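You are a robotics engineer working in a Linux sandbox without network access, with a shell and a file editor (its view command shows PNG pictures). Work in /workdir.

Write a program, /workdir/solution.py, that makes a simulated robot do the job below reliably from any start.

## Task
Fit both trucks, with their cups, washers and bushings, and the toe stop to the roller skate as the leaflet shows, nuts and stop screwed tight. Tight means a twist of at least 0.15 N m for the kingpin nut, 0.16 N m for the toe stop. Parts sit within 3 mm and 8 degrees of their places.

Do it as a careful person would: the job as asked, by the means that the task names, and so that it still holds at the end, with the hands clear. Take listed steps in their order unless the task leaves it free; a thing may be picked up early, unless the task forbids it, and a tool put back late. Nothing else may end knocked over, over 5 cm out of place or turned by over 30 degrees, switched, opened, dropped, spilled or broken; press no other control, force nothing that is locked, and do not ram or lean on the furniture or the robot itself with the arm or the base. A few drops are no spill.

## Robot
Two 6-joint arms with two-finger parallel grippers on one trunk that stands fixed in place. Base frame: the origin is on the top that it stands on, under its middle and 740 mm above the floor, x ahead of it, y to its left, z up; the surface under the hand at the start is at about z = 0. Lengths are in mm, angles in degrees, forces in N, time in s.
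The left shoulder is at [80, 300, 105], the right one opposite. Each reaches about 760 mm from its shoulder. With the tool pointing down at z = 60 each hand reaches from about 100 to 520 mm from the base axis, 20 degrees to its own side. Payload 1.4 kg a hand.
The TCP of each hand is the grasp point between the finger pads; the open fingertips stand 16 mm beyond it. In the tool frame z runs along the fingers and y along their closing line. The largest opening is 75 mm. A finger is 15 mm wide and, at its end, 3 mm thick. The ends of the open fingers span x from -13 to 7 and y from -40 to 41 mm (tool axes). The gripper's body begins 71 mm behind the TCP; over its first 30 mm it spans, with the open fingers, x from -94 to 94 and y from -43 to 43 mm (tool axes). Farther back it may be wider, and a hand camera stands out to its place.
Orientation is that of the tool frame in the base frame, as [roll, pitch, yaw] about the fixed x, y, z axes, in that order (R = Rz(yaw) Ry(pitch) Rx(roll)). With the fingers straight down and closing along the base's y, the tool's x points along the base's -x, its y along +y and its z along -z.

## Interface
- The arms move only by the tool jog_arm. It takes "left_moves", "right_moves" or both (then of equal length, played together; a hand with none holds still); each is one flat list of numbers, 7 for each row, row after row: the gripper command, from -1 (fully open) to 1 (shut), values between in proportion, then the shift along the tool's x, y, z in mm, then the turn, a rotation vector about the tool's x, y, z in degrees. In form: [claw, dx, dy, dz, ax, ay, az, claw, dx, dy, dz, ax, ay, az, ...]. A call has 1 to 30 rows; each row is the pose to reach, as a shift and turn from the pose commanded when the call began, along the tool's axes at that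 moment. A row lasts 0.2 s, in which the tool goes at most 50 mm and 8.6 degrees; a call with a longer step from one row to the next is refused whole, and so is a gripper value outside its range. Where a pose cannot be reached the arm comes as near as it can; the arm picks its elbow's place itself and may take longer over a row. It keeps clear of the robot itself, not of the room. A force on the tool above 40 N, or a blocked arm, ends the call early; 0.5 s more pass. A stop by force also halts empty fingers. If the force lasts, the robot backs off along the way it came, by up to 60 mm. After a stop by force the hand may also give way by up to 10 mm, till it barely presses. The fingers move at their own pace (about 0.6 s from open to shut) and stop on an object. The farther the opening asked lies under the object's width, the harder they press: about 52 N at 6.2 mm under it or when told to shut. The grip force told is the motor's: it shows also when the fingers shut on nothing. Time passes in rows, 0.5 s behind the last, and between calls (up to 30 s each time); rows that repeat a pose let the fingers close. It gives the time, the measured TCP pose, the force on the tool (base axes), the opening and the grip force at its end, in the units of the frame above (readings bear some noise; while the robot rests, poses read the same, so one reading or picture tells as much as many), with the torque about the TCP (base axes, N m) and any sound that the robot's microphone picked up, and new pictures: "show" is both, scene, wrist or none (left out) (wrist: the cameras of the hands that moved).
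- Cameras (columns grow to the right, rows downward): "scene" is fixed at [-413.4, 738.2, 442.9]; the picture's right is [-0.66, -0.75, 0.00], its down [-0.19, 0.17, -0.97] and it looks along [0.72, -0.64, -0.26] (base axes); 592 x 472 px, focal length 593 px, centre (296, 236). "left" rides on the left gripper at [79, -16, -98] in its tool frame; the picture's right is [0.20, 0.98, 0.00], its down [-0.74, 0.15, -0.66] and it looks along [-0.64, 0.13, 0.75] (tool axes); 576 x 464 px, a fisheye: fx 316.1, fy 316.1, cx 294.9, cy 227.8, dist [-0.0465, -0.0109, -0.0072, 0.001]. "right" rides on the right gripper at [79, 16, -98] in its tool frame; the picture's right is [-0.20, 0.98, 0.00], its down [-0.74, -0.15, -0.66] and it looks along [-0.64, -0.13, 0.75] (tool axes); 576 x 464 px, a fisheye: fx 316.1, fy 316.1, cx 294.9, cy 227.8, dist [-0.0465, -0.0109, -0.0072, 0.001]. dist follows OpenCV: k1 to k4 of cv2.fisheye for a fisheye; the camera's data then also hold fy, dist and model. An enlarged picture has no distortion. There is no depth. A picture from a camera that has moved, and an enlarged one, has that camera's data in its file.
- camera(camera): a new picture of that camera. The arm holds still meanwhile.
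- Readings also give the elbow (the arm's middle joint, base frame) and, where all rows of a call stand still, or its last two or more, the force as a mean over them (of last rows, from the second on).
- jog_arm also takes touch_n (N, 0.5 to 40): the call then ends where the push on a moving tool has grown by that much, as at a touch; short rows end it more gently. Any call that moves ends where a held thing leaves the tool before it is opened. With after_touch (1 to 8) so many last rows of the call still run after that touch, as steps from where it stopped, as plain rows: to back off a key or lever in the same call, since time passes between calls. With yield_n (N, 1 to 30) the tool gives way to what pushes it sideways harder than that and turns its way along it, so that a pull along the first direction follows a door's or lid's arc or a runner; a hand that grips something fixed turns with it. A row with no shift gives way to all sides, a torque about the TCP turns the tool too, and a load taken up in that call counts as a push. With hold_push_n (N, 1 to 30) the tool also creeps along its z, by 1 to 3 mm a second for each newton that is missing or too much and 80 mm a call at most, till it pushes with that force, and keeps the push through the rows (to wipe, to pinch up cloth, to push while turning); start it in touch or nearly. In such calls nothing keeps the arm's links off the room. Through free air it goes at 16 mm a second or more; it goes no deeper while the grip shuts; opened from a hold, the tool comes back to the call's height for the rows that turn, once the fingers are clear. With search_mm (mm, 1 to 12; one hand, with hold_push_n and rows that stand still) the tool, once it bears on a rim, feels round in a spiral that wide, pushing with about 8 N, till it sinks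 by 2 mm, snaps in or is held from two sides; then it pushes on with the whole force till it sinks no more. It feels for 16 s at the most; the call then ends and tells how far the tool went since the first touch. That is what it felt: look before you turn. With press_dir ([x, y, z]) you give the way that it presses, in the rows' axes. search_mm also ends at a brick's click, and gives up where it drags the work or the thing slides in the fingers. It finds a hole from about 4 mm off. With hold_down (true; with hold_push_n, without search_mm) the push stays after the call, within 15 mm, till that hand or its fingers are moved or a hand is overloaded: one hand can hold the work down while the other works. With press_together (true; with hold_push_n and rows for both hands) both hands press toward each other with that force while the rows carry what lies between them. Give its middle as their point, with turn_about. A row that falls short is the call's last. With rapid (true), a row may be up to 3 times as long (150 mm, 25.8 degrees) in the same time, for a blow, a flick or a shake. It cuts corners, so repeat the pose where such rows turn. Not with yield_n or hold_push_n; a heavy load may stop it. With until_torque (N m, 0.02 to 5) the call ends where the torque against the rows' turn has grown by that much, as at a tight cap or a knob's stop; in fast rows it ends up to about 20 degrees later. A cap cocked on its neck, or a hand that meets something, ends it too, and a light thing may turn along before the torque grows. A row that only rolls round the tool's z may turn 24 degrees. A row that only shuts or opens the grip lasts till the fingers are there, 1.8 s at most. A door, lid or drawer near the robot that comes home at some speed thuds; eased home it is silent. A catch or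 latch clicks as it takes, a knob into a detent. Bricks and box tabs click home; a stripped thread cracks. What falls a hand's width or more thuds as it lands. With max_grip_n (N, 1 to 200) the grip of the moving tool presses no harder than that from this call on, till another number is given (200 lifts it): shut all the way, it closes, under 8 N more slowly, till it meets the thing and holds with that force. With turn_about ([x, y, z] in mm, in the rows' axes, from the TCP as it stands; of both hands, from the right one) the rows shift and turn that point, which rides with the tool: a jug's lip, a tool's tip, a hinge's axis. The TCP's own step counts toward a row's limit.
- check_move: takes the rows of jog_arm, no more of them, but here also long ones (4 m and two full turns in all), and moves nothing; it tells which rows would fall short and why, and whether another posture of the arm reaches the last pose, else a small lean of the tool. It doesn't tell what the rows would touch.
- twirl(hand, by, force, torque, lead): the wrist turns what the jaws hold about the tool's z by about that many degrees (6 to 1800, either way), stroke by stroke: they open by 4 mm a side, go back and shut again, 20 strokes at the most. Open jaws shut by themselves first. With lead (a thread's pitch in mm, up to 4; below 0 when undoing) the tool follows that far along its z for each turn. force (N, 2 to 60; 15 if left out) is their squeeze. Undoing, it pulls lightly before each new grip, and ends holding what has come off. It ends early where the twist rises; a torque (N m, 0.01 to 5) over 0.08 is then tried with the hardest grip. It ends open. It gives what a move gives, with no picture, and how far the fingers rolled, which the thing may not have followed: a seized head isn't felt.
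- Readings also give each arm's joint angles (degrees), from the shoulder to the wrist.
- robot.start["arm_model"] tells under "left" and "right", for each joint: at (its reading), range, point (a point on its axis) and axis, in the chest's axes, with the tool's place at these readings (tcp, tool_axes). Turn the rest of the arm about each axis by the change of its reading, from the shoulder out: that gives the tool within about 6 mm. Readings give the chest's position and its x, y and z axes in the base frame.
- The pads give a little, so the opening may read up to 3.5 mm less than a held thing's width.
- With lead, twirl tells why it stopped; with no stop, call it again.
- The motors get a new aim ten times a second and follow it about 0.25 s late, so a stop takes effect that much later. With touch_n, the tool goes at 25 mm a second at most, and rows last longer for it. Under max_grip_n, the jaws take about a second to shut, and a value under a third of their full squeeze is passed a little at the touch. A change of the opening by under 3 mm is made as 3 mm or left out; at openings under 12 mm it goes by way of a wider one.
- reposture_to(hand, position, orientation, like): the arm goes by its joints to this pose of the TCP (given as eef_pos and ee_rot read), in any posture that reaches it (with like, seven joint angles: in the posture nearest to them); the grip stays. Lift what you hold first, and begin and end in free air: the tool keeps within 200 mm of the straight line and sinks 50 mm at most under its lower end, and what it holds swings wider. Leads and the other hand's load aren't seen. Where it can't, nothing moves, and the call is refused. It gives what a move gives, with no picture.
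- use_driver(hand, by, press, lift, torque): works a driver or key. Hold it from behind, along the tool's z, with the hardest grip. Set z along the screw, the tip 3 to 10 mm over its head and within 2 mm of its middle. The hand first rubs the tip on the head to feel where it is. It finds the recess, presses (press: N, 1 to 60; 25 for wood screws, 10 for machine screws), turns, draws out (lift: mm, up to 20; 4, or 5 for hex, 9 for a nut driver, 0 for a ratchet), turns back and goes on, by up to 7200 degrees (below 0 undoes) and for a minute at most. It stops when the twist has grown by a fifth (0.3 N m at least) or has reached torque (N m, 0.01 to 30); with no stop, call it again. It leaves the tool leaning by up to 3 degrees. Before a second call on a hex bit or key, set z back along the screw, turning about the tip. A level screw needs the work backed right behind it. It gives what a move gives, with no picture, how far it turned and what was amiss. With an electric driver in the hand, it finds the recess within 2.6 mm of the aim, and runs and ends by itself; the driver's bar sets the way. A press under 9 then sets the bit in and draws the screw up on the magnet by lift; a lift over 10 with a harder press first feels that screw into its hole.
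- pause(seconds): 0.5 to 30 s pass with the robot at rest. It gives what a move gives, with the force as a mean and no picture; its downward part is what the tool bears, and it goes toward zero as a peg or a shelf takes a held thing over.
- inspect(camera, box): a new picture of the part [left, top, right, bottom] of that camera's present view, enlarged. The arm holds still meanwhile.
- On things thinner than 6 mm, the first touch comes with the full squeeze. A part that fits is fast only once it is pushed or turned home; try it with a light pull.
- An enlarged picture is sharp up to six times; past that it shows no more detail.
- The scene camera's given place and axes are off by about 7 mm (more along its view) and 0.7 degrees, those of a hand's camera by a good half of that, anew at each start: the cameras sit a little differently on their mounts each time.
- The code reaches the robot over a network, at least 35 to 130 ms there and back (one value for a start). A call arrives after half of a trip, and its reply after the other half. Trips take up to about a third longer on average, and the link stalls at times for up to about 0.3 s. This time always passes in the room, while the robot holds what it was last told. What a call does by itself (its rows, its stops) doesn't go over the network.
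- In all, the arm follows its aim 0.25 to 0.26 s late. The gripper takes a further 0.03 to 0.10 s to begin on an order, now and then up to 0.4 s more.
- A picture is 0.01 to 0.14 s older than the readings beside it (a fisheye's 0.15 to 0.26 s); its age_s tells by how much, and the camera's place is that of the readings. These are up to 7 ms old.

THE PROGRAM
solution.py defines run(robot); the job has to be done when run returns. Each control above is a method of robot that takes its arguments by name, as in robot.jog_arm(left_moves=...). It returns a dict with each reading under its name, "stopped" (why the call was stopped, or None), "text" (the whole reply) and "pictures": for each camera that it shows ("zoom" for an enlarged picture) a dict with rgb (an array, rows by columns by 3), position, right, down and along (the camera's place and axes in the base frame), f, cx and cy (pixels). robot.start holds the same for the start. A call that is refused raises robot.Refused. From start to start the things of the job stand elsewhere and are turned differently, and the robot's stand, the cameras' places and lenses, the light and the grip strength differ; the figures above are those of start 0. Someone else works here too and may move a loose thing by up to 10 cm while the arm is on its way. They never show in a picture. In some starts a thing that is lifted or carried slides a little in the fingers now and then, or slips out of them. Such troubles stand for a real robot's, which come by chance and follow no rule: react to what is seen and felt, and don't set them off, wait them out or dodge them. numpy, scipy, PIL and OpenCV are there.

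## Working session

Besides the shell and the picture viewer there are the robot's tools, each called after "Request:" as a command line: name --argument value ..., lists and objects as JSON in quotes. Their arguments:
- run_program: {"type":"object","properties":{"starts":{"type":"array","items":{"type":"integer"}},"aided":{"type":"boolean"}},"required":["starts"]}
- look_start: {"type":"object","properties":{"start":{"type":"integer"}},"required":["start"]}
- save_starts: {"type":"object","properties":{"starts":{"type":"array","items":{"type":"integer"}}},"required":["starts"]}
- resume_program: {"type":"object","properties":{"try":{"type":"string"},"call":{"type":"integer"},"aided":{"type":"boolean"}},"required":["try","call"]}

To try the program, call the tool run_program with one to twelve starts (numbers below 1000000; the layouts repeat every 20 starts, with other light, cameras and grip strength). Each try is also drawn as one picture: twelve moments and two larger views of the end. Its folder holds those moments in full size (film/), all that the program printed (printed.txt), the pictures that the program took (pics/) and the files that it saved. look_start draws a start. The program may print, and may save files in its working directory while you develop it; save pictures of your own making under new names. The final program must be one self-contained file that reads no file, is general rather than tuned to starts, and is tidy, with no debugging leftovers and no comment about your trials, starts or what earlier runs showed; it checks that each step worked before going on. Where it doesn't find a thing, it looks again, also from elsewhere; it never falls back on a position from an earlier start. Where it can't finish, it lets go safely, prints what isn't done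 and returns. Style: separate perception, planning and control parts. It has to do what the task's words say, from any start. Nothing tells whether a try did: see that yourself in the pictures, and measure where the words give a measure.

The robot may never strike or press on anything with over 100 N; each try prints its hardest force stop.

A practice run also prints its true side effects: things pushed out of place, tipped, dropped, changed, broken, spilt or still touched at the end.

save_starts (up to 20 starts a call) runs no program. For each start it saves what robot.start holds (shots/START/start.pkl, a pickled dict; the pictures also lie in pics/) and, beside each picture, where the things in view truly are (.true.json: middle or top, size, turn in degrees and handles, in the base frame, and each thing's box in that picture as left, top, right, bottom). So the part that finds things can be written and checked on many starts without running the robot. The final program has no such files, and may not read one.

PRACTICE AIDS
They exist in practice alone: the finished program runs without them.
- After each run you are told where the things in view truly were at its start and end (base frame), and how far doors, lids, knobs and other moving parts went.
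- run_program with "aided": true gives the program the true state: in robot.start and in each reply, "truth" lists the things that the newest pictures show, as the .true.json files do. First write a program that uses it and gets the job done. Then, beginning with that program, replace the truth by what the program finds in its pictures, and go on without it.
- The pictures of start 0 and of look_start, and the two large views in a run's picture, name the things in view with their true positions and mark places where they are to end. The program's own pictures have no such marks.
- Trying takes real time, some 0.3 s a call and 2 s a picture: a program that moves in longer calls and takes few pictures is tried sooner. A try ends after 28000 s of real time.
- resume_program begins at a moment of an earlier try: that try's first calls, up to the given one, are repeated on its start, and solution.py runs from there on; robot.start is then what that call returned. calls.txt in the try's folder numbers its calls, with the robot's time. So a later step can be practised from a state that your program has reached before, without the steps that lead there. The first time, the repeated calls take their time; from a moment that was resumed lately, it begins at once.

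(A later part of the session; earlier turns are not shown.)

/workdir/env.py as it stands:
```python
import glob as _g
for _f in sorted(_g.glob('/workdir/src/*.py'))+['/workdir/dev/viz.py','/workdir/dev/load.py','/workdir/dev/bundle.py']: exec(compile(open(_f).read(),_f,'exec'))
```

Request:
run_program --starts '[79,99,102,103,104,105,106,110,111,112,113,116]' --aided true

```text
start 79: the program ran to its end; ended at 1501 s after 860 calls; force stops 0; side effects: none; picture: runs/025_start79/film.png
truly, at the start (base frame, mm): pivot cup middle [155.0, 132.0, 20.0], turned -141.0 degrees; skate truck middle [264.0, 347.0, 27.0], turned 27.0 degrees; yellow bushing middle [234.0, 266.0, 18.0], turned 3.0 degrees; cushion washer middle [173.0, 268.0, 23.0], turned -90.0 degrees; pivot cup middle [161.0, -15.0, 20.0], turned -150.0 degrees; cushion washer middle [173.0, -277.0, 23.0], turned -90.0 degrees; yellow bushing middle [177.0, -93.0, 18.0], turned 107.0 degrees; skate truck middle [392.0, -305.0, 22.0], turned -88.0 degrees; yellow bushing middle [149.0, -235.0, 18.0], turned -166.0 degrees; kingpin nut middle [168.0, 88.0, 18.0], turned -90.0 degrees; toe stop middle [275.0, -283.0, 31.0], turned 113.0 degrees; left wheel of the front truck middle [339.0, -312.0, 40.0], turned to -26.5 degrees (shut 0.0, open 360.0); right wheel of the front truck middle [448.0, -313.0, 28.0], turned to -5.1 degrees (shut 0.0, open 360.0); left wheel of the rear truck middle [301.0, 305.0, 38.0], turned to 18.0 degrees (shut 0.0, open 360.0); skate leaflet middle [523.0, 260.0, 133.0], turned -92.0 degrees; right wheel of the rear truck middle [249.0, 402.0, 28.0], turned to 7.8 degrees (shut 0.0, open 360.0)
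truly, at the end (base frame, mm): pivot cup middle [267.0, 43.0, 211.0], turned 132.0 degrees; cushion washer middle [267.0, 6.0, 208.0], turned -45.0 degrees; skate truck middle [268.0, 20.0, 223.0], turned 89.0 degrees; yellow bushing middle [268.0, -61.0, 215.0], turned -106.0 degrees; cushion washer middle [268.0, -62.0, 208.0], turned -142.0 degrees; pivot cup middle [267.0, -97.0, 211.0], turned -166.0 degrees; yellow bushing middle [268.0, 7.0, 215.0], turned 164.0 degrees; skate truck middle [267.0, -73.0, 223.0], turned -92.0 degrees; yellow bushing middle [267.0, -61.0, 232.0], turned -144.0 degrees; cushion washer middle [267.0, -62.0, 240.0], turned -57.0 degrees; kingpin nut middle [268.0, -61.0, 246.0], turned -130.0 degrees; kingpin nut middle [268.0, 7.0, 246.0], turned -23.0 degrees; toe stop middle [267.0, -133.0, 232.0], turned 119.0 degrees; skate leaflet middle [523.0, 260.0, 133.0], turned -92.0 degrees; right wheel of the front truck middle [322.0, -86.0, 233.0], turned to -17.1 degrees (shut 0.0, open 360.0); left wheel of the front truck middle [212.0, -82.0, 233.0], turned to -43.1 degrees (shut 0.0, open 360.0)
truly, parts that move: left wheel of the front truck turns from 0 (shut) to 360 (open) degrees: -26.5 at the start, -49.4 to -26.5 on the way, -43.1 at the end; right wheel of the front truck turns from 0 (shut) to 360 (open) degrees: -5.1 at the start, -19.4 to -5.1 on the way, -17.1 at the end; left wheel of the rear truck turns from 0 (shut) to 360 (open) degrees: 18 at the start, 18 to 78.8 on the way, 77.7 at the end; right wheel of the rear truck turns from 0 (shut) to 360 (open) degrees: 7.8 at the start, 7.8 to 48.1 on the way, 46.4 at the end
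Fitting the rear cup: the left arm was stopped: stopped in row 6 (left hand): the held thing left the tool; the commanded pose is now the measured one.
Fitting the front cup: a cup was moved.
Fitting the rear truck: a truck was moved.
Fitting the front truck: the right arm was stopped: stopped in row 10 (right hand): the held thing left the tool; the commanded pose is now the measured one.
Fitting the front upper washer: the right arm was stopped: out of reach.
All parts are fitted and tight.

start 99: the program ran to its end; ended at 1595 s after 939 calls; force stops 0; side effects: none; picture: runs/025_start99/film.png
truly, at the start (base frame, mm): pivot cup middle [155.0, 132.0, 20.0], turned -141.0 degrees; cushion washer middle [173.0, 213.0, 23.0], turned -90.0 degrees; yellow bushing middle [224.0, 112.0, 18.0], turned 66.0 degrees; skate truck middle [264.0, 347.0, 27.0], turned 27.0 degrees; yellow bushing middle [234.0, 266.0, 18.0], turned 3.0 degrees; cushion washer middle [173.0, 268.0, 23.0], turned -90.0 degrees; pivot cup middle [161.0, -15.0, 20.0], turned -150.0 degrees; cushion washer middle [173.0, -277.0, 23.0], turned -90.0 degrees; yellow bushing middle [177.0, -93.0, 18.0], turned 107.0 degrees; skate truck middle [392.0, -305.0, 22.0], turned -88.0 degrees; yellow bushing middle [149.0, -235.0, 18.0], turned -166.0 degrees; cushion washer middle [173.0, -332.0, 23.0], turned -90.0 degrees; kingpin nut middle [168.0, 88.0, 18.0], turned -90.0 degrees; kingpin nut middle [225.0, 158.0, 18.0], turned -96.0 degrees; toe stop middle [275.0, -283.0, 31.0], turned 113.0 degrees; left wheel of the front truck middle [339.0, -312.0, 40.0], turned to -26.5 degrees (shut 0.0, open 360.0)
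truly, at the end (base frame, mm): pivot cup middle [268.0, -97.0, 211.0], turned 153.0 degrees; cushion washer middle [267.0, 7.0, 208.0], turned -166.0 degrees; yellow bushing middle [268.0, 6.0, 232.0], turned 102.0 degrees; skate truck middle [268.0, 19.0, 223.0], turned 89.0 degrees; yellow bushing middle [267.0, -61.0, 215.0], turned -104.0 degrees; cushion washer middle [268.0, -60.0, 208.0], turned -137.0 degrees; pivot cup middle [268.0, 43.0, 211.0], turned -140.0 degrees; cushion washer middle [268.0, 6.0, 240.0], turned -67.0 degrees; yellow bushing middle [267.0, 6.0, 215.0], turned 156.0 degrees; skate truck middle [268.0, -74.0, 223.0], turned -92.0 degrees; yellow bushing middle [267.0, -61.0, 232.0], turned -140.0 degrees; cushion washer middle [267.0, -61.0, 240.0], turned -62.0 degrees; kingpin nut middle [268.0, -61.0, 246.0], turned -109.0 degrees; kingpin nut middle [268.0, 7.0, 246.0], turned -23.0 degrees; toe stop middle [268.0, -133.0, 232.0], turned 112.0 degrees; skate leaflet middle [524.0, 260.0, 133.0], turned -92.0 degrees
truly, parts that move: left wheel of the front truck turns from 0 (shut) to 360 (open) degrees: -26.5 at the start, -26.5 to -25.8 on the way, -25.9 at the end; left wheel of the rear truck turns from 0 (shut) to 360 (open) degrees: 18 at the start, 18 to 144.5 on the way, 136.4 at the end; right wheel of the rear truck turns from 0 (shut) to 360 (open) degrees: 77.6 at the start, 65.1 to 134.7 on the way, 130.5 at the end; right wheel of the front truck turns from 0 (shut) to 360 (open) degrees: -6.6 at the start, -7 to -6.6 on the way, -6.7 at the end
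Fitting the rear truck: a truck lies otherwise than it seemed.
Fitting the rear truck: a truck was moved.
Fitting the rear truck: the left hand doesn't hold the part as it should.
Fitting the rear truck: a truck lies otherwise than it seemed.
Fitting the rear truck: a truck lies otherwise than it seemed.
Fitting the front upper washer: the right arm was stopped: out of reach.
Fitting the front upper washer: the right arm was stopped: out of reach.
All parts are fitted and tight.

start 102: the program ran to its end; ended at 2458 s after 1834 calls; force stops 0; side effects: none; picture: runs/025_start102/film.png
truly, at the start (base frame, mm): pivot cup middle [273.0, 96.0, 20.0], turned 69.0 degrees; cushion washer middle [273.0, 263.0, 23.0], turned -90.0 degrees; yellow bushing middle [275.0, 218.0, 18.0], turned 66.0 degrees; skate truck middle [413.0, 253.0, 32.0], turned 90.0 degrees; yellow bushing middle [328.0, 339.0, 18.0], turned 39.0 degrees; cushion washer middle [273.0, 318.0, 23.0], turned -90.0 degrees; pivot cup middle [285.0, -95.0, 20.0], turned -113.0 degrees; cushion washer middle [273.0, -227.0, 23.0], turned -90.0 degrees; yellow bushing middle [426.0, -349.0, 6.0], turned 151.0 degrees; skate truck middle [413.0, -227.0, 32.0], turned -90.0 degrees; yellow bushing middle [219.0, -263.0, 10.0], turned 102.0 degrees; cushion washer middle [273.0, -282.0, 23.0], turned -90.0 degrees; kingpin nut middle [240.0, 44.0, 18.0], turned -85.0 degrees; kingpin nut middle [258.0, 158.0, 18.0], turned -23.0 degrees; toe stop middle [261.0, -34.0, 31.0], turned 54.0 degrees; right wheel of the rear truck middle [358.0, 264.0, 42.0], turned to -0.0 degrees (shut 0.0, open 360.0)
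truly, at the end (base frame, mm): pivot cup middle [368.0, 93.0, 212.0], turned -16.0 degrees; cushion washer middle [273.0, 263.0, 23.0], turned -90.0 degrees; skate truck middle [368.0, 70.0, 224.0], turned 90.0 degrees; pivot cup middle [368.0, -47.0, 211.0], turned -116.0 degrees; cushion washer middle [273.0, -227.0, 23.0], turned -90.0 degrees; yellow bushing middle [738.0, -83.0, 10.0], turned 111.0 degrees; skate truck middle [369.0, -24.0, 223.0], turned -90.0 degrees; yellow bushing middle [368.0, 57.0, 232.0], turned -35.0 degrees; cushion washer middle [368.0, -10.0, 208.0], turned 20.0 degrees; kingpin nut middle [240.0, 44.0, 18.0], turned -85.0 degrees; kingpin nut middle [258.0, 158.0, 18.0], turned -23.0 degrees; toe stop middle [261.0, -34.0, 31.0], turned 54.0 degrees; right wheel of the rear truck middle [313.0, 80.0, 234.0], turned to 0.4 degrees (shut 0.0, open 360.0); left wheel of the rear truck middle [423.0, 80.0, 233.0], turned to 0.4 degrees (shut 0.0, open 360.0); skate leaflet middle [624.0, 284.0, 133.0], turned -89.0 degrees; left wheel of the front truck middle [314.0, -35.0, 233.0], turned to -0.8 degrees (shut 0.0, open 360.0)
truly, parts that move: right wheel of the rear truck turns from 0 (shut) to 360 (open) degrees: -0 at the start, -0 to 0.4 on the way, 0.4 at the end; left wheel of the front truck turns from 0 (shut) to 360 (open) degrees: -0 at the start, -0.8 to -0 on the way, -0.8 at the end; right wheel of the front truck turns from 0 (shut) to 360 (open) degrees: -0 at the start, -0.8 to -0 on the way, -0.8 at the end; left wheel of the rear truck turns from 0 (shut) to 360 (open) degrees: 0.4 at the start, 0.4 to 0.4 on the way, 0.4 at the end
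Fitting the front lower bushing: the right arm was stopped: injected.
Fitting the rear upper bushing: the right arm was stopped: injected.
Fitting the rear upper bushing: a bushing was moved.
Fitting the front upper bushing: a bushing was moved.
Fitting the front upper bushing: a bushing was moved.
Fitting the front upper bushing: no bushing is to be found.
Fitting the front upper bushing: no bushing is to be found.
Fitting the front upper bushing: no bushing is to be found.
Fitting the front upper bushing: no bushing is to be found.
Fitting the front upper bushing: no bushing is to be found.
Fitting the front upper bushing: no bushing is to be found.
Fitting the front upper bushing: no bushing is to be found.
Fitting the front upper bushing: no bushing is to be found.
Fitting the front upper bushing: no bushing is to be found.
Fitting the front upper bushing: no bushing is to be found.
Fitting the front upper bushing: a bushing was moved.
Fitting the front upper bushing: no bushing is to be found.
Fitting the front upper bushing: no bushing is to be found.
Fitting the front upper bushing: no bushing is to be found.
Fitting the front upper bushing: no bushing is to be found.
Fitting the front upper bushing: no bushing is to be found.
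Fitting the front upper bushing: no bushing is to be found.
Fitting the front upper bushing: no bushing is to be found.
Stopping, as the front upper bushing couldn't be fitted.
Not done: front upper bushing, rear upper washer, front upper washer, rear nut, front nut, toe stop.

start 103: the program ran to its end; ended at 1784 s after 1065 calls; force stops 0; side effects: none; picture: runs/025_start103/film.png
truly, at the start (base frame, mm): pivot cup middle [283.0, -53.0, 20.0], turned 12.0 degrees; cushion washer middle [273.0, 213.0, 23.0], turned -90.0 degrees; yellow bushing middle [275.0, 110.0, 18.0], turned 107.0 degrees; skate truck middle [376.0, 365.0, 14.0], turned -70.0 degrees; yellow bushing middle [216.0, 23.0, 10.0], turned -100.0 degrees; cushion washer middle [273.0, 268.0, 23.0], turned -90.0 degrees; pivot cup middle [250.0, -18.0, 20.0], turned -122.0 degrees; cushion washer middle [273.0, -277.0, 23.0], turned -90.0 degrees; yellow bushing middle [336.0, -189.0, 18.0], turned -132.0 degrees; skate truck middle [489.0, -280.0, 22.0], turned 30.0 degrees; yellow bushing middle [436.0, -349.0, 18.0], turned -179.0 degrees; cushion washer middle [273.0, -332.0, 23.0], turned -90.0 degrees; kingpin nut middle [229.0, -125.0, 11.0], turned -113.0 degrees; kingpin nut middle [324.0, 105.0, 18.0], turned 150.0 degrees; toe stop middle [380.0, -297.0, 31.0], turned 76.0 degrees; left wheel of the rear truck middle [326.0, 341.0, 27.0], turned to -117.2 degrees (shut 0.0, open 360.0)
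truly, at the end (base frame, mm): pivot cup middle [368.0, 43.0, 211.0], turned -38.0 degrees; yellow bushing middle [368.0, -60.0, 215.0], turned 107.0 degrees; skate truck middle [368.0, 20.0, 223.0], turned 88.0 degrees; yellow bushing middle [368.0, 7.0, 232.0], turned 156.0 degrees; cushion washer middle [368.0, -60.0, 240.0], turned -62.0 degrees; pivot cup middle [367.0, -97.0, 211.0], turned -13.0 degrees; yellow bushing middle [367.0, 7.0, 215.0], turned -151.0 degrees; skate truck middle [367.0, -74.0, 223.0], turned -92.0 degrees; yellow bushing middle [368.0, -61.0, 232.0], turned 134.0 degrees; cushion washer middle [368.0, -60.0, 208.0], turned -101.0 degrees; kingpin nut middle [368.0, -61.0, 246.0], turned 121.0 degrees; kingpin nut middle [368.0, 7.0, 246.0], turned -179.0 degrees; toe stop middle [367.0, -133.0, 232.0], turned 111.0 degrees; left wheel of the front truck middle [312.0, -83.0, 233.0], turned to 12.5 degrees (shut 0.0, open 360.0); right wheel of the front truck middle [422.0, -87.0, 233.0], turned to -76.1 degrees (shut 0.0, open 360.0); skate leaflet middle [624.0, 254.0, 133.0], turned -90.0 degrees
truly, parts that move: left wheel of the rear truck turns from 0 (shut) to 360 (open) degrees: -117.2 at the start, -118.5 to -116.7 on the way, -116.7 at the end; right wheel of the front truck turns from 0 (shut) to 360 (open) degrees: 2.3 at the start, -76.2 to 4 on the way, -76.1 at the end; right wheel of the rear truck turns from 0 (shut) to 360 (open) degrees: -34 at the start, -36.8 to -34 on the way, -36.2 at the end; left wheel of the front truck turns from 0 (shut) to 360 (open) degrees: 3.7 at the start, -30.1 to 18.4 on the way, 12.5 at the end
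Fitting the rear cup: the left arm was stopped: injected.
Fitting the rear lower bushing: a bushing was moved.
Fitting the rear lower bushing: the right arm was stopped: injected.
Fitting the front lower bushing: the left arm was stopped: injected.
Fitting the front truck: the right arm was stopped: injected.
Fitting the front truck: a truck was moved.
Fitting the front upper bushing: a bushing was moved.
Fitting the front upper bushing: the right arm was stopped: injected.
Fitting the toe stop: the right arm was stopped: injected.
Fitting the toe stop: a toe stop lies otherwise than it seemed.
All parts are fitted and tight.

start 104: the program ran to its end; ended at 1435 s after 922 calls; force stops 0; side effects: none; picture: runs/025_start104/film.png
truly, at the start (base frame, mm): pivot cup middle [304.0, 222.0, 20.0], turned -16.0 degrees; cushion washer middle [273.0, 313.0, 23.0], turned -90.0 degrees; yellow bushing middle [327.0, 264.0, 18.0], turned -51.0 degrees; skate truck middle [472.0, 354.0, 26.0], turned -155.0 degrees; yellow bushing middle [214.0, 381.0, 6.0], turned -68.0 degrees; cushion washer middle [273.0, 368.0, 23.0], turned -90.0 degrees; pivot cup middle [429.0, -256.0, 20.0], turned 179.0 degrees; cushion washer middle [273.0, -177.0, 23.0], turned -90.0 degrees; yellow bushing middle [211.0, -109.0, 6.0], turned -121.0 degrees; skate truck middle [413.0, -177.0, 32.0], turned -90.0 degrees; yellow bushing middle [251.0, -1.0, 18.0], turned 175.0 degrees; cushion washer middle [273.0, -232.0, 23.0], turned -90.0 degrees; kingpin nut middle [265.0, 259.0, 18.0], turned 117.0 degrees; kingpin nut middle [242.0, 57.0, 18.0], turned 34.0 degrees; toe stop middle [308.0, -87.0, 31.0], turned 12.0 degrees; right wheel of the rear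 truck middle [490.0, 302.0, 39.0], turned to -7.8 degrees (shut 0.0, open 360.0)
truly, at the end (base frame, mm): pivot cup middle [368.0, 143.0, 211.0], turned 42.0 degrees; cushion washer middle [314.0, 255.0, 13.0], turned -86.0 degrees; yellow bushing middle [332.0, 265.0, 18.0], turned -41.0 degrees; skate truck middle [368.0, 120.0, 223.0], turned 90.0 degrees; yellow bushing middle [214.0, 381.0, 6.0], turned -68.0 degrees; cushion washer middle [368.0, 108.0, 208.0], turned 159.0 degrees; pivot cup middle [368.0, 3.0, 211.0], turned -155.0 degrees; cushion washer middle [367.0, 39.0, 208.0], turned -20.0 degrees; yellow bushing middle [369.0, 39.0, 216.0], turned 140.0 degrees; skate truck middle [664.0, 111.0, 24.0], turned 159.0 degrees; yellow bushing middle [368.0, 107.0, 215.0], turned 167.0 degrees; cushion washer middle [346.0, -83.0, 13.0], turned -45.0 degrees; kingpin nut middle [265.0, 259.0, 18.0], turned 117.0 degrees; kingpin nut middle [241.0, 58.0, 18.0], turned 37.0 degrees; toe stop middle [336.0, -140.0, 31.0], turned 50.0 degrees; right wheel of the rear truck middle [313.0, 131.0, 233.0], turned to 4.9 degrees (shut 0.0, open 360.0)
truly, parts that move: right wheel of the rear truck turns from 0 (shut) to 360 (open) degrees: -7.8 at the start, -37.2 to 31.2 on the way, 4.9 at the end; left wheel of the front truck turns from 0 (shut) to 360 (open) degrees: -0 at the start, -111 to 85.1 on the way, -13.1 at the end; left wheel of the rear truck turns from 0 (shut) to 360 (open) degrees: -7.8 at the start, -40.6 to 178.9 on the way, 157.8 at the end; right wheel of the front truck turns from 0 (shut) to 360 (open) degrees: -0 at the start, -328.9 to -0 on the way, -314.5 at the end
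Fitting the rear cup: the left arm was stopped: injected.
Fitting the rear lower washer: the left arm was stopped: injected.
Fitting the front lower washer: the right arm was stopped: injected.
Fitting the front lower washer: a washer lies otherwise than it seemed.
Fitting the rear lower bushing: the left hand doesn't hold the part as it should.
Fitting the front lower bushing: the left hand doesn't hold the part as it should.
Fitting the front lower bushing: the right arm was stopped: injected.
Fitting the rear truck: a truck lies otherwise than it seemed.
Fitting the rear truck: the left arm was stopped: injected.
Fitting the rear truck: a truck lies otherwise than it seemed.
Fitting the front truck: the right arm was stopped: injected.
Fitting the front truck: a truck lay where it can't be gripped.
Fitting the front truck: a truck lay where it can't be gripped.
Fitting the front truck: a truck lay where it can't be gripped.
Fitting the front truck: a truck lay where it can't be gripped.
Fitting the front truck: a truck lay where it can't be gripped.
Fitting the front truck: a truck lay where it can't be gripped.
Fitting the front truck: a truck lay where it can't be gripped.
Fitting the front truck: a truck lay where it can't be gripped.
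Fitting the front truck: a truck lies otherwise than it seemed.
Fitting the front truck: a truck lay where it can't be gripped.
Fitting the front truck: a truck lay where it can't be gripped.
Fitting the front truck: a truck lay where it can't be gripped.
Fitting the front truck: a truck lay where it can't be gripped.
Fitting the front truck: a truck lay where it can't be gripped.
Fitting the front truck: a truck lay where it can't be gripped.
Fitting the front truck: a truck lay where it can't be gripped.
Fitting the front truck: a truck lay where it can't be gripped.
Fitting the front truck: a truck lay where it can't be gripped.
Fitting the front truck: a truck lay where it can't be gripped.
Stopping, as the front truck couldn't be fitted.
Not done: front truck, rear upper bushing, front upper bushing, rear upper washer, front upper washer, rear nut, front nut, toe stop.

start 105: the program ran to its end; ended at 1372 s after 859 calls; force stops 0; side effects: none; picture: runs/025_start105/film.png
truly, at the start (base frame, mm): pivot cup middle [266.0, 78.0, 20.0], turned -90.0 degrees; cushion washer middle [273.0, 263.0, 23.0], turned -90.0 degrees; yellow bushing middle [334.0, 298.0, 18.0], turned -128.0 degrees; skate truck middle [409.0, 305.0, 26.0], turned 60.0 degrees; yellow bushing middle [294.0, 375.0, 6.0], turned 139.0 degrees; cushion washer middle [273.0, 318.0, 23.0], turned -90.0 degrees; pivot cup middle [254.0, 195.0, 20.0], turned -130.0 degrees; cushion washer middle [273.0, -227.0, 23.0], turned -90.0 degrees; yellow bushing middle [240.0, -94.0, 18.0], turned -68.0 degrees; skate truck middle [422.0, -315.0, 22.0], turned -33.0 degrees; yellow bushing middle [313.0, -224.0, 18.0], turned -103.0 degrees; cushion washer middle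 [273.0, -282.0, 23.0], turned -90.0 degrees; kingpin nut middle [305.0, 159.0, 18.0], turned -52.0 degrees; kingpin nut middle [321.0, 209.0, 18.0], turned -153.0 degrees; toe stop middle [252.0, 2.0, 31.0], turned 65.0 degrees; right wheel of the rear truck middle [364.0, 337.0, 39.0], turned to -7.5 degrees (shut 0.0, open 360.0)
truly, at the end (base frame, mm): pivot cup middle [368.0, -47.0, 211.0], turned -35.0 degrees; cushion washer middle [368.0, 57.0, 208.0], turned -57.0 degrees; yellow bushing middle [368.0, 56.0, 215.0], turned 131.0 degrees; skate truck middle [368.0, 71.0, 223.0], turned 89.0 degrees; cushion washer middle [367.0, -11.0, 208.0], turned -11.0 degrees; yellow bushing middle [368.0, -11.0, 215.0], turned -123.0 degrees; skate truck middle [368.0, -23.0, 223.0], turned -90.0 degrees; kingpin nut middle [368.0, -11.0, 246.0], turned -7.0 degrees; toe stop middle [367.0, -83.0, 232.0], turned 133.0 degrees; right wheel of the rear truck middle [313.0, 83.0, 233.0], turned to -6.8 degrees (shut 0.0, open 360.0); left wheel of the rear truck middle [423.0, 81.0, 233.0], turned to -27.2 degrees (shut 0.0, open 360.0); skate leaflet middle [621.0, 319.0, 133.0], turned -92.0 degrees; left wheel of the front truck middle [312.0, -34.0, 233.0], turned to 3.5 degrees (shut 0.0, open 360.0); roller skate middle [368.0, 16.0, 132.0], turned -90.0 degrees; right wheel of the front truck middle [422.0, -35.0, 233.0], turned to -21.1 degrees (shut 0.0, open 360.0); skate kit board middle [368.0, 18.0, 21.0], turned -90.0 degrees
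truly, parts that move: right wheel of the rear truck turns from 0 (shut) to 360 (open) degrees: -7.5 at the start, -7.5 to -6.8 on the way, -6.8 at the end; right wheel of the front truck turns from 0 (shut) to 360 (open) degrees: 2.6 at the start, -21.1 to 6 on the way, -21.1 at the end; left wheel of the front truck turns from 0 (shut) to 360 (open) degrees: 3.9 at the start, 3.5 to 6.4 on the way, 3.5 at the end; left wheel of the rear truck turns from 0 (shut) to 360 (open) degrees: -7.5 at the start, -27.4 to -7 on the way, -27.2 at the end
Fitting the rear cup: the left arm was stopped: injected.
Fitting the front cup: a cup was moved.
Fitting the front cup: the right arm was stopped: injected.
Fitting the front cup: a cup was moved.
Fitting the front upper bushing: the right arm was stopped: injected.
Fitting the front nut: the left arm was stopped: injected.
All parts are fitted and tight.

start 106: the program ran to its end; ended at 2226 s after 1352 calls; force stops 0; side effects: none; picture: runs/025_start106/film.png
truly, at the start (base frame, mm): pivot cup middle [228.0, -201.0, 8.0], turned -165.0 degrees; cushion washer middle [273.0, 213.0, 23.0], turned -90.0 degrees; yellow bushing middle [272.0, 50.0, 18.0], turned 140.0 degrees; skate truck middle [432.0, 255.0, 26.0], turned 65.0 degrees; yellow bushing middle [337.0, 144.0, 18.0], turned -64.0 degrees; cushion washer middle [273.0, 268.0, 23.0], turned -90.0 degrees; pivot cup middle [250.0, -106.0, 20.0], turned -166.0 degrees; cushion washer middle [273.0, -277.0, 23.0], turned -90.0 degrees; yellow bushing middle [273.0, -182.0, 18.0], turned -74.0 degrees; skate truck middle [413.0, -277.0, 32.0], turned -90.0 degrees; yellow bushing middle [487.0, -340.0, 18.0], turned -172.0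 degrees; cushion washer middle [273.0, -332.0, 23.0], turned -90.0 degrees; kingpin nut middle [242.0, 126.0, 18.0], turned 87.0 degrees; kingpin nut middle [239.0, -48.0, 18.0], turned 131.0 degrees; toe stop middle [325.0, -206.0, 31.0], turned 48.0 degrees; right wheel of the rear truck middle [385.0, 284.0, 39.0], turned to -0.7 degrees (shut 0.0, open 360.0)
truly, at the end (base frame, mm): pivot cup middle [369.0, 43.0, 211.0], turned 131.0 degrees; cushion washer middle [368.0, 6.0, 208.0], turned 178.0 degrees; yellow bushing middle [368.0, 7.0, 232.0], turned 107.0 degrees; skate truck middle [368.0, 20.0, 223.0], turned 87.0 degrees; yellow bushing middle [368.0, 6.0, 215.0], turned -64.0 degrees; cushion washer middle [368.0, -61.0, 240.0], turned -81.0 degrees; pivot cup middle [368.0, -97.0, 211.0], turned -65.0 degrees; cushion washer middle [367.0, -61.0, 208.0], turned -124.0 degrees; skate truck middle [368.0, -75.0, 223.0], turned -92.0 degrees; yellow bushing middle [368.0, -62.0, 215.0], turned 165.0 degrees; cushion washer middle [369.0, 7.0, 240.0], turned -25.0 degrees; kingpin nut middle [368.0, 7.0, 246.0], turned 47.0 degrees; kingpin nut middle [368.0, -61.0, 246.0], turned -137.0 degrees; toe stop middle [367.0, -133.0, 232.0], turned 114.0 degrees; left wheel of the front truck middle [312.0, -84.0, 233.0], turned to -1.2 degrees (shut 0.0, open 360.0); right wheel of the front truck middle [422.0, -87.0, 233.0], turned to -1.2 degrees (shut 0.0, open 360.0)
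truly, parts that move: right wheel of the rear truck turns from 0 (shut) to 360 (open) degrees: -0.7 at the start, -0.7 to 208.2 on the way, 202.9 at the end; left wheel of the front truck turns from 0 (shut) to 360 (open) degrees: -0 at the start, -1.2 to -0 on the way, -1.2 at the end; right wheel of the front truck turns from 0 (shut) to 360 (open) degrees: -0 at the start, -1.2 to -0 on the way, -1.2 at the end; left wheel of the rear truck turns from 0 (shut) to 360 (open) degrees: -61 at the start, -67.4 to 35.1 on the way, 25.7 at the end
Fitting the rear cup: the left arm was stopped: injected.
Fitting the front cup: the right arm was stopped: injected.
Fitting the front cup: the right arm was stopped: stopped in row 16 (right hand): the held thing left the tool; the commanded pose is now the measured one.
Fitting the rear lower washer: the left arm was stopped: injected.
Fitting the front lower washer: the right arm was stopped: injected.
Fitting the rear truck: the left arm was stopped: injected.
Fitting the rear truck: a truck lay where it can't be gripped.
Fitting the rear truck: a truck lay where it can't be gripped.
Fitting the front upper bushing: the right arm was stopped: injected.
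Fitting the front upper washer: the left hand doesn't hold the part as it should.
Fitting the front upper washer: the front upper washer isn't in its place.
Fitting the front upper washer: the right hand doesn't hold the part as it should.
Fitting the front upper washer: a washer lies otherwise than it seemed.
Fitting the front upper washer: the right hand doesn't hold the part as it should.
Fitting the front upper washer: a washer lies otherwise than it seemed.
Fitting the front upper washer: the right hand doesn't hold the part as it should.
Fitting the front upper washer: a washer was moved.
Fitting the front nut: the right arm was stopped: stopped in row 10 (right hand): the held thing left the tool; the commanded pose is now the measured one.
Fitting the toe stop: a toe stop lies otherwise than it seemed.
Fitting the toe stop: the right arm was stopped: stopped in row 21 (right hand): the held thing left the tool; the commanded pose is now the measured one.
Fitting the toe stop: the right hand doesn't hold the part as it should.
Fitting the toe stop: a toe stop lay where it can't be gripped.
All parts are fitted and tight.

start 110: the program ran to its end; ended at 1323 s after 748 calls; force stops 0; side effects: none; picture: runs/025_start110/film.png
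truly, at the start (base frame, mm): pivot cup middle [267.0, -102.0, 20.0], turned -13.0 degrees; cushion washer middle [273.0, 163.0, 23.0], turned -90.0 degrees; yellow bushing middle [333.0, 94.0, 18.0], turned -118.0 degrees; skate truck middle [498.0, 171.0, 25.0], turned -174.0 degrees; yellow bushing middle [321.0, 218.0, 18.0], turned -90.0 degrees; cushion washer middle [273.0, 218.0, 23.0], turned -90.0 degrees; pivot cup middle [266.0, -21.0, 20.0], turned 0.0 degrees; cushion washer middle [273.0, -327.0, 23.0], turned -90.0 degrees; yellow bushing middle [389.0, -305.0, 18.0], turned 51.0 degrees; skate truck middle [458.0, -384.0, 22.0], turned -20.0 degrees; yellow bushing middle [388.0, -410.0, 18.0], turned 17.0 degrees; cushion washer middle [273.0, -382.0, 23.0], turned -90.0 degrees; kingpin nut middle [321.0, 155.0, 18.0], turned 178.0 degrees; kingpin nut middle [225.0, 50.0, 10.0], turned -88.0 degrees; toe stop middle [325.0, -271.0, 31.0], turned -114.0 degrees; right wheel of the front truck middle [482.0, -336.0, 40.0], turned to -19.9 degrees (shut 0.0, open 360.0)
truly, at the end (base frame, mm): pivot cup middle [367.0, -148.0, 211.0], turned 6.0 degrees; cushion washer middle [367.0, -43.0, 240.0], turned -37.0 degrees; yellow bushing middle [367.0, -43.0, 232.0], turned -144.0 degrees; skate truck middle [369.0, -30.0, 223.0], turned 89.0 degrees; yellow bushing middle [367.0, -112.0, 232.0], turned -63.0 degrees; cushion washer middle [366.0, -111.0, 240.0], turned -64.0 degrees; pivot cup middle [368.0, -7.0, 211.0], turned -49.0 degrees; cushion washer middle [367.0, -111.0, 208.0], turned -115.0 degrees; yellow bushing middle [367.0, -111.0, 215.0], turned 27.0 degrees; skate truck middle [367.0, -124.0, 223.0], turned -92.0 degrees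; yellow bushing middle [368.0, -44.0, 215.0], turned 85.0 degrees; cushion washer middle [367.0, -43.0, 208.0], turned -95.0 degrees; kingpin nut middle [368.0, -43.0, 246.0], turned 115.0 degrees; kingpin nut middle [367.0, -111.0, 246.0], turned -156.0 degrees; toe stop middle [367.0, -183.0, 232.0], turned -117.0 degrees; left wheel of the front truck middle [311.0, -133.0, 233.0], turned to -3.7 degrees (shut 0.0, open 360.0)
truly, parts that move: right wheel of the front truck turns from 0 (shut) to 360 (open) degrees: -19.9 at the start, -23.6 to -19.9 on the way, -23.5 at the end; right wheel of the rear truck turns from 0 (shut) to 360 (open) degrees: -7.5 at the start, -21.1 to -7.5 on the way, -14.7 at the end; left wheel of the front truck turns from 0 (shut) to 360 (open) degrees: -1.8 at the start, -4.2 to -1.6 on the way, -3.7 at the end; left wheel of the rear truck turns from 0 (shut) to 360 (open) degrees: -2.1 at the start, -2.7 to -2.1 on the way, -2.7 at the end
Fitting the rear lower bushing: a bushing was moved.
Fitting the front lower bushing: the right arm was stopped: injected.
All parts are fitted and tight.

start 111: the program ran to its end; ended at 1368 s after 828 calls; force stops 0; side effects: none; picture: runs/025_start111/film.png
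truly, at the start (base frame, mm): pivot cup middle [202.0, -104.0, 20.0], turned 118.0 degrees; cushion washer middle [223.0, 263.0, 23.0], turned -90.0 degrees; yellow bushing middle [209.0, 28.0, 18.0], turned 140.0 degrees; skate truck middle [393.0, 320.0, 22.0], turned 2.0 degrees; yellow bushing middle [286.0, 374.0, 6.0], turned 22.0 degrees; pivot cup middle [282.0, 164.0, 20.0], turned 135.0 degrees; cushion washer middle [223.0, -227.0, 23.0], turned -90.0 degrees; yellow bushing middle [375.0, -309.0, 18.0], turned 33.0 degrees; skate truck middle [363.0, -227.0, 32.0], turned -90.0 degrees; yellow bushing middle [416.0, -294.0, 18.0], turned 103.0 degrees; cushion washer middle [223.0, -282.0, 23.0], turned -90.0 degrees; kingpin nut middle [226.0, 204.0, 18.0], turned -149.0 degrees; kingpin nut middle [222.0, -37.0, 18.0], turned -31.0 degrees; toe stop middle [270.0, -167.0, 31.0], turned 75.0 degrees; left wheel of the rear truck middle [400.0, 267.0, 40.0], turned to -29.5 degrees (shut 0.0, open 360.0); right wheel of the front truck middle [418.0, -238.0, 42.0], turned to -0.0 degrees (shut 0.0, open 360.0)
truly, at the end (base frame, mm): pivot cup middle [317.0, -47.0, 211.0], turned 111.0 degrees; skate truck middle [318.0, 70.0, 223.0], turned 89.0 degrees; cushion washer middle [318.0, 57.0, 208.0], turned 159.0 degrees; pivot cup middle [318.0, 94.0, 211.0], turned -176.0 degrees; cushion washer middle [318.0, -11.0, 208.0], turned -131.0 degrees; yellow bushing middle [318.0, -11.0, 215.0], turned 46.0 degrees; skate truck middle [318.0, -23.0, 223.0], turned -92.0 degrees; cushion washer middle [318.0, 57.0, 240.0], turned 16.0 degrees; kingpin nut middle [318.0, 57.0, 246.0], turned -93.0 degrees; kingpin nut middle [318.0, -11.0, 246.0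], turned 28.0 degrees; toe stop middle [318.0, -83.0, 232.0], turned -58.0 degrees; skate leaflet middle [562.0, 289.0, 133.0], turned -90.0 degrees; left wheel of the rear truck middle [373.0, 80.0, 233.0], turned to -40.5 degrees (shut 0.0, open 360.0); right wheel of the rear truck middle [263.0, 82.0, 233.0], turned to -10.5 degrees (shut 0.0, open 360.0); right wheel of the front truck middle [372.0, -36.0, 233.0], turned to -0.5 degrees (shut 0.0, open 360.0); left wheel of the front truck middle [262.0, -32.0, 233.0], turned to -0.5 degrees (shut 0.0, open 360.0)
truly, parts that move: left wheel of the rear truck turns from 0 (shut) to 360 (open) degrees: -29.5 at the start, -40.5 to -27.6 on the way, -40.5 at the end; right wheel of the front truck turns from 0 (shut) to 360 (open) degrees: -0 at the start, -0.5 to -0 on the way, -0.5 at the end; left wheel of the front truck turns from 0 (shut) to 360 (open) degrees: -0 at the start, -0.5 to -0 on the way, -0.5 at the end; right wheel of the rear truck turns from 0 (shut) to 360 (open) degrees: -6.9 at the start, -10.5 to -5.7 on the way, -10.5 at the end
Fitting the rear lower washer: the left arm was stopped: stopped in row 4 (left hand): the held thing left the tool; the commanded pose is now the measured one.
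Fitting the front upper washer: the left arm was stopped: injected.
Fitting the toe stop: the right arm was stopped: injected.
All parts are fitted and tight.

start 112: the program ran to its end; ended at 1723 s after 1043 calls; force stops 0; side effects: none; picture: runs/025_start112/film.png
truly, at the start (base frame, mm): pivot cup middle [245.0, -182.0, 20.0], turned 115.0 degrees; cushion washer middle [273.0, 213.0, 23.0], turned -90.0 degrees; yellow bushing middle [318.0, 256.0, 18.0], turned -166.0 degrees; skate truck middle [427.0, 227.0, 27.0], turned 63.0 degrees; yellow bushing middle [322.0, 130.0, 18.0], turned 35.0 degrees; cushion washer middle [273.0, 268.0, 23.0], turned -90.0 degrees; pivot cup middle [305.0, -224.0, 20.0], turned 18.0 degrees; cushion washer middle [273.0, -277.0, 23.0], turned -90.0 degrees; yellow bushing middle [216.0, -143.0, 10.0], turned 95.0 degrees; skate truck middle [413.0, -277.0, 32.0], turned -90.0 degrees; yellow bushing middle [397.0, -353.0, 18.0], turned 37.0 degrees; cushion washer middle [273.0, -332.0, 23.0], turned -90.0 degrees; kingpin nut middle [274.0, 76.0, 18.0], turned 25.0 degrees; kingpin nut middle [335.0, 201.0, 18.0], turned 8.0 degrees; toe stop middle [266.0, -31.0, 31.0], turned -37.0 degrees; right wheel of the rear truck middle [381.0, 258.0, 39.0], turned to 0.7 degrees (shut 0.0, open 360.0)
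truly, at the end (base frame, mm): pivot cup middle [368.0, 43.0, 211.0], turned 118.0 degrees; cushion washer middle [367.0, -61.0, 240.0], turned -77.0 degrees; skate truck middle [368.0, 20.0, 223.0], turned 87.0 degrees; yellow bushing middle [367.0, -62.0, 215.0], turned 78.0 degrees; pivot cup middle [366.0, -98.0, 211.0], turned -4.0 degrees; cushion washer middle [366.0, -61.0, 208.0], turned -136.0 degrees; yellow bushing middle [366.0, -62.0, 232.0], turned -121.0 degrees; skate truck middle [366.0, -74.0, 223.0], turned -90.0 degrees; yellow bushing middle [368.0, 7.0, 232.0], turned -114.0 degrees; cushion washer middle [368.0, 7.0, 240.0], turned 132.0 degrees; kingpin nut middle [367.0, -61.0, 246.0], turned -3.0 degrees; kingpin nut middle [368.0, 7.0, 246.0], turned 60.0 degrees; toe stop middle [367.0, -133.0, 232.0], turned 29.0 degrees; left wheel of the front truck middle [311.0, -85.0, 233.0], turned to -2.1 degrees (shut 0.0, open 360.0); right wheel of the front truck middle [421.0, -85.0, 233.0], turned to 0.0 degrees (shut 0.0, open 360.0); skate leaflet middle [628.0, 259.0, 133.0], turned -91.0 degrees
truly, parts that move: right wheel of the rear truck turns from 0 (shut) to 360 (open) degrees: 0.7 at the start, -84.9 to 30.3 on the way, -84 at the end; left wheel of the front truck turns from 0 (shut) to 360 (open) degrees: -0 at the start, -2.1 to -0 on the way, -2.1 at the end; right wheel of the front truck turns from 0 (shut) to 360 (open) degrees: -0 at the start, -0 to -0 on the way, 0 at the end; left wheel of the rear truck turns from 0 (shut) to 360 (open) degrees: -34.4 at the start, -36.6 to -34.4 on the way, -35.4 at the end
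Fitting the rear cup: a cup was moved.
Fitting the front cup: a cup lay where it can't be gripped.
Fitting the front cup: the right arm was stopped: injected.
Fitting the front lower washer: the right arm was stopped: injected.
Fitting the front lower bushing: a bushing was moved.
Fitting the front lower bushing: the right arm was stopped: injected.
Fitting the rear truck: the left arm was stopped: injected.
Fitting the rear truck: a truck lay where it can't be gripped.
Fitting the rear upper bushing: the right arm was stopped: injected.
Fitting the front upper bushing: a bushing lay where it can't be gripped.
Fitting the rear upper washer: the left arm was stopped: injected.
All parts are fitted and tight.

start 113: the program ran to its end; ended at 1436 s after 846 calls; force stops 0; side effects: none; picture: runs/025_start113/film.png
truly, at the start (base frame, mm): pivot cup middle [247.0, 325.0, 7.0], turned 175.0 degrees; cushion washer middle [273.0, 213.0, 23.0], turned -90.0 degrees; yellow bushing middle [248.0, 138.0, 18.0], turned -4.0 degrees; skate truck middle [413.0, 203.0, 32.0], turned 90.0 degrees; yellow bushing middle [321.0, 268.0, 18.0], turned -90.0 degrees; cushion washer middle [273.0, 268.0, 23.0], turned -90.0 degrees; pivot cup middle [230.0, -332.0, 8.0], turned -117.0 degrees; cushion washer middle [273.0, -277.0, 23.0], turned -90.0 degrees; yellow bushing middle [487.0, -346.0, 18.0], turned 21.0 degrees; skate truck middle [413.0, -277.0, 32.0], turned -90.0 degrees; yellow bushing middle [229.0, -134.0, 11.0], turned -98.0 degrees; cushion washer middle [273.0, -332.0, 23.0], turned -90.0 degrees; kingpin nut middle [258.0, -4.0, 18.0], turned 93.0 degrees; kingpin nut middle [294.0, 125.0, 18.0], turned 65.0 degrees; toe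 stop middle [425.0, -353.0, 31.0], turned -114.0 degrees; left wheel of the front truck middle [358.0, -288.0, 42.0], turned to -0.0 degrees (shut 0.0, open 360.0)
truly, at the end (base frame, mm): pivot cup middle [368.0, 43.0, 211.0], turned -18.0 degrees; cushion washer middle [368.0, -61.0, 240.0], turned -32.0 degrees; yellow bushing middle [367.0, 7.0, 215.0], turned -68.0 degrees; skate truck middle [368.0, 21.0, 223.0], turned 87.0 degrees; yellow bushing middle [367.0, -61.0, 215.0], turned -76.0 degrees; pivot cup middle [367.0, -97.0, 211.0], turned 126.0 degrees; cushion washer middle [368.0, -61.0, 208.0], turned 14.0 degrees; skate truck middle [367.0, -75.0, 223.0], turned -93.0 degrees; yellow bushing middle [368.0, -61.0, 232.0], turned -40.0 degrees; cushion washer middle [367.0, 8.0, 208.0], turned -117.0 degrees; kingpin nut middle [367.0, -61.0, 246.0], turned 96.0 degrees; kingpin nut middle [368.0, 7.0, 246.0], turned 150.0 degrees; toe stop middle [367.0, -133.0, 232.0], turned -3.0 degrees; left wheel of the front truck middle [312.0, -83.0, 233.0], turned to -0.7 degrees (shut 0.0, open 360.0); right wheel of the front truck middle [422.0, -88.0, 233.0], turned to -0.6 degrees (shut 0.0, open 360.0); skate leaflet middle [619.0, 254.0, 133.0], turned -87.0 degrees
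truly, parts that move: left wheel of the front truck turns from 0 (shut) to 360 (open) degrees: -0 at the start, -0.7 to -0 on the way, -0.7 at the end; right wheel of the rear truck turns from 0 (shut) to 360 (open) degrees: -0 at the start, -1.1 to -0 on the way, -1.1 at the end; right wheel of the front truck turns from 0 (shut) to 360 (open) degrees: -0 at the start, -0.6 to -0 on the way, -0.6 at the end; left wheel of the rear truck turns from 0 (shut) to 360 (open) degrees: -0 at the start, -1.1 to -0 on the way, -1.1 at the end
Fitting the front cup: the right arm was stopped: injected.
Fitting the rear lower washer: the left arm was stopped: injected.
Fitting the front lower bushing: a bushing was moved.
Fitting the front lower bushing: a bushing was moved.
Fitting the front upper bushing: the left arm was stopped: injected.
Fitting the front upper bushing: the right arm was stopped: out of reach.
Fitting the front nut: the right arm was stopped: injected.
All parts are fitted and tight.

start 116: the program ran to its end; ended at 1726 s after 1005 calls; force stops 0; side effects: none; picture: runs/025_start116/film.png
truly, at the start (base frame, mm): pivot cup middle [179.0, 102.0, 8.0], turned 35.0 degrees; cushion washer middle [223.0, 263.0, 23.0], turned -90.0 degrees; yellow bushing middle [204.0, 30.0, 18.0], turned -26.0 degrees; skate truck middle [402.0, 307.0, 26.0], turned -143.0 degrees; yellow bushing middle [275.0, 300.0, 18.0], turned 11.0 degrees; cushion washer middle [223.0, 318.0, 23.0], turned -90.0 degrees; pivot cup middle [270.0, -191.0, 20.0], turned -39.0 degrees; cushion washer middle [223.0, -227.0, 23.0], turned -90.0 degrees; yellow bushing middle [387.0, -323.0, 11.0], turned 114.0 degrees; skate truck middle [491.0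, -267.0, 14.0], turned 180.0 degrees; yellow bushing middle [281.0, -137.0, 18.0], turned -14.0 degrees; cushion washer middle [223.0, -282.0, 23.0], turned -90.0 degrees; kingpin nut middle [266.0, 191.0, 18.0], turned -42.0 degrees; toe stop middle [210.0, -102.0, 31.0], turned 114.0 degrees; right wheel of the rear truck middle [431.0, 259.0, 39.0], turned to -7.9 degrees (shut 0.0, open 360.0); left wheel of the rear truck middle [365.0, 347.0, 39.0], turned to -7.9 degrees (shut 0.0, open 360.0)
truly, at the end (base frame, mm): pivot cup middle [317.0, -46.0, 211.0], turned 74.0 degrees; cushion washer middle [318.0, -11.0, 240.0], turned 146.0 degrees; yellow bushing middle [318.0, -12.0, 232.0], turned 37.0 degrees; skate truck middle [318.0, 70.0, 223.0], turned 89.0 degrees; yellow bushing middle [317.0, 56.0, 215.0], turned 36.0 degrees; cushion washer middle [317.0, 56.0, 208.0], turned 161.0 degrees; pivot cup middle [318.0, 93.0, 211.0], turned -102.0 degrees; cushion washer middle [317.0, 57.0, 240.0], turned 164.0 degrees; yellow bushing middle [317.0, -11.0, 215.0], turned -110.0 degrees; skate truck middle [318.0, -23.0, 223.0], turned -92.0 degrees; yellow bushing middle [318.0, 57.0, 232.0], turned -46.0 degrees; cushion washer middle [318.0, -12.0, 208.0], turned 14.0 degrees; kingpin nut middle [318.0, 57.0, 246.0], turned 34.0 degrees; kingpin nut middle [318.0, -11.0, 246.0], turned 157.0 degrees; toe stop middle [317.0, -83.0, 232.0], turned 94.0 degrees; skate leaflet middle [577.0, 299.0, 133.0], turned -87.0 degrees
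truly, parts that move: right wheel of the rear truck turns from 0 (shut) to 360 (open) degrees: -7.9 at the start, -8.5 to -4 on the way, -5.6 at the end; left wheel of the rear truck turns from 0 (shut) to 360 (open) degrees: -7.9 at the start, -8.7 to -7 on the way, -8.7 at the end; right wheel of the front truck turns from 0 (shut) to 360 (open) degrees: -10.8 at the start, -114 to -10.8 on the way, -104.8 at the end; left wheel of the front truck turns from 0 (shut) to 360 (open) degrees: -107.4 at the start, -240.3 to -107.4 on the way, -238.2 at the end
Fitting the rear cup: the left arm was stopped: injected.
Fitting the rear cup: the rear cup doesn't sit right.
Fitting the front cup: a cup lay where it can't be gripped.
Fitting the front cup: a cup lay where it can't be gripped.
Fitting the front cup: a cup lay where it can't be gripped.
Fitting the rear lower washer: the left arm was stopped: injected.
Fitting the front lower washer: the right arm was stopped: injected.
Fitting the rear lower bushing: the left arm was stopped: injected.
Fitting the front truck: the right arm was stopped: injected.
Fitting the rear upper washer: a washer lies otherwise than it seemed.
Fitting the toe stop: the right arm was stopped: injected.
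Fitting the toe stop: a toe stop lay where it can't be gripped.
All parts are fitted and tight.
```

```bash
cd /workdir; ls runs | tail -12; cat a6.py; for s in 79 99 113; do grep -B3 -A1 "out of reach" runs/025_start$s/notes.txt | cut -c1-170; done
```

```text
025_start102
025_start103
025_start104
025_start105
025_start106
025_start110
025_start111
025_start112
025_start113
025_start116
025_start79
025_start99
exec(open('env.py').read())
import sys,pickle
f=open('runs/%s/log.pkl'%sys.argv[1],'rb');a,b=map(int,sys.argv[2:4])
while 1:
    try:r=pickle.load(f)
    except EOFError:break
    if a<=r['n']<=b and r['name']=='jog_arm' and isinstance(r['r'],dict):
        s='left' if 'left_moves' in r['kw'] else 'right';R=r['r']
        print(r['n'],R['time_s'],s,len(r['kw'][s+'_moves'])//7,R[s+'_eef_pos'],R[s+'_ft_force'],R[s+'_finger_gap'],(R['stopped'] or '')[:70],[l for l in R['text'].split('\n') if 'sound' in l or 'heard' in l])
[526 850s 1570] PICK was(-94.4,-301.1,22.7) t0 right cost 8.9 lean 34 w24 o34 
[530 866s 1583]  hand r True (-0.1,-0.0,0.0,-0.2,0.1,-0.2)
[531 866s 1585]  part 0.74 was(-95.0,-300.3,23.4) t0 TRUE was(-0,0,-0) t0
[535 870s 1588] TROUBLE the right arm was stopped: out of reach fetch pick trim follow
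[536 872s 1594] PICK was(-95.0,-300.3,23.4) t0 left cost 9.3 lean 46 w24 o34 
[601 954s 1744]  hand r True (0.2,0.2,0.1,0.5,-0.6,0.1)
[602 954s 1745]  part 0.73 was(-95.0,-300.1,23.5) t0 TRUE was(-0,0,-1) t0
[605 956s 1748]  part 0.66 was(-94.3,-299.8,23.8) t0 TRUE was(-1,-0,-1) t0
[607 958s 1750] TROUBLE the right arm was stopped: out of reach fetch pick slide follow
[608 960s 1756] PICK was(-94.3,-299.8,23.8) t0 right cost 6.8 lean 34 w24 o34 
[610 970s 1763]  hand r True (0.1,-0.1,-0.5,-0.1,-1.3,-0.1)
[611 970s 1765]  part 0.70 was(-95.1,-299.9,23.6) t0 TRUE was(0,-0,-1) t0
[613 972s 1767] TROUBLE the right arm was stopped: out of reach fetch pick slide follow
[614 973s 1772] PICK was(-95.1,-299.9,23.6) t0 right cost 10.4 lean -45 w24 o34 
[435 686s 1245] PICK bus(-188.5,-167.2,11.2) t90 right cost 2.5 lean 62 w21 o35 
[439 704s 1262]  hand r True (0.3,-0.2,0.3,-0.5,-1.2,-0.2)
[440 704s 1264]  part 0.78 bus(-188.9,-168.0,12.3) t90 TRUE bus(1,-1,-2) t90
[444 708s 1268] TROUBLE the right arm was stopped: out of reach fetch pick trim follow
[445 710s 1277] PICK bus(-188.9,-168.0,12.3) t90 right cost 4.2 lean 75 w21 o35 
```

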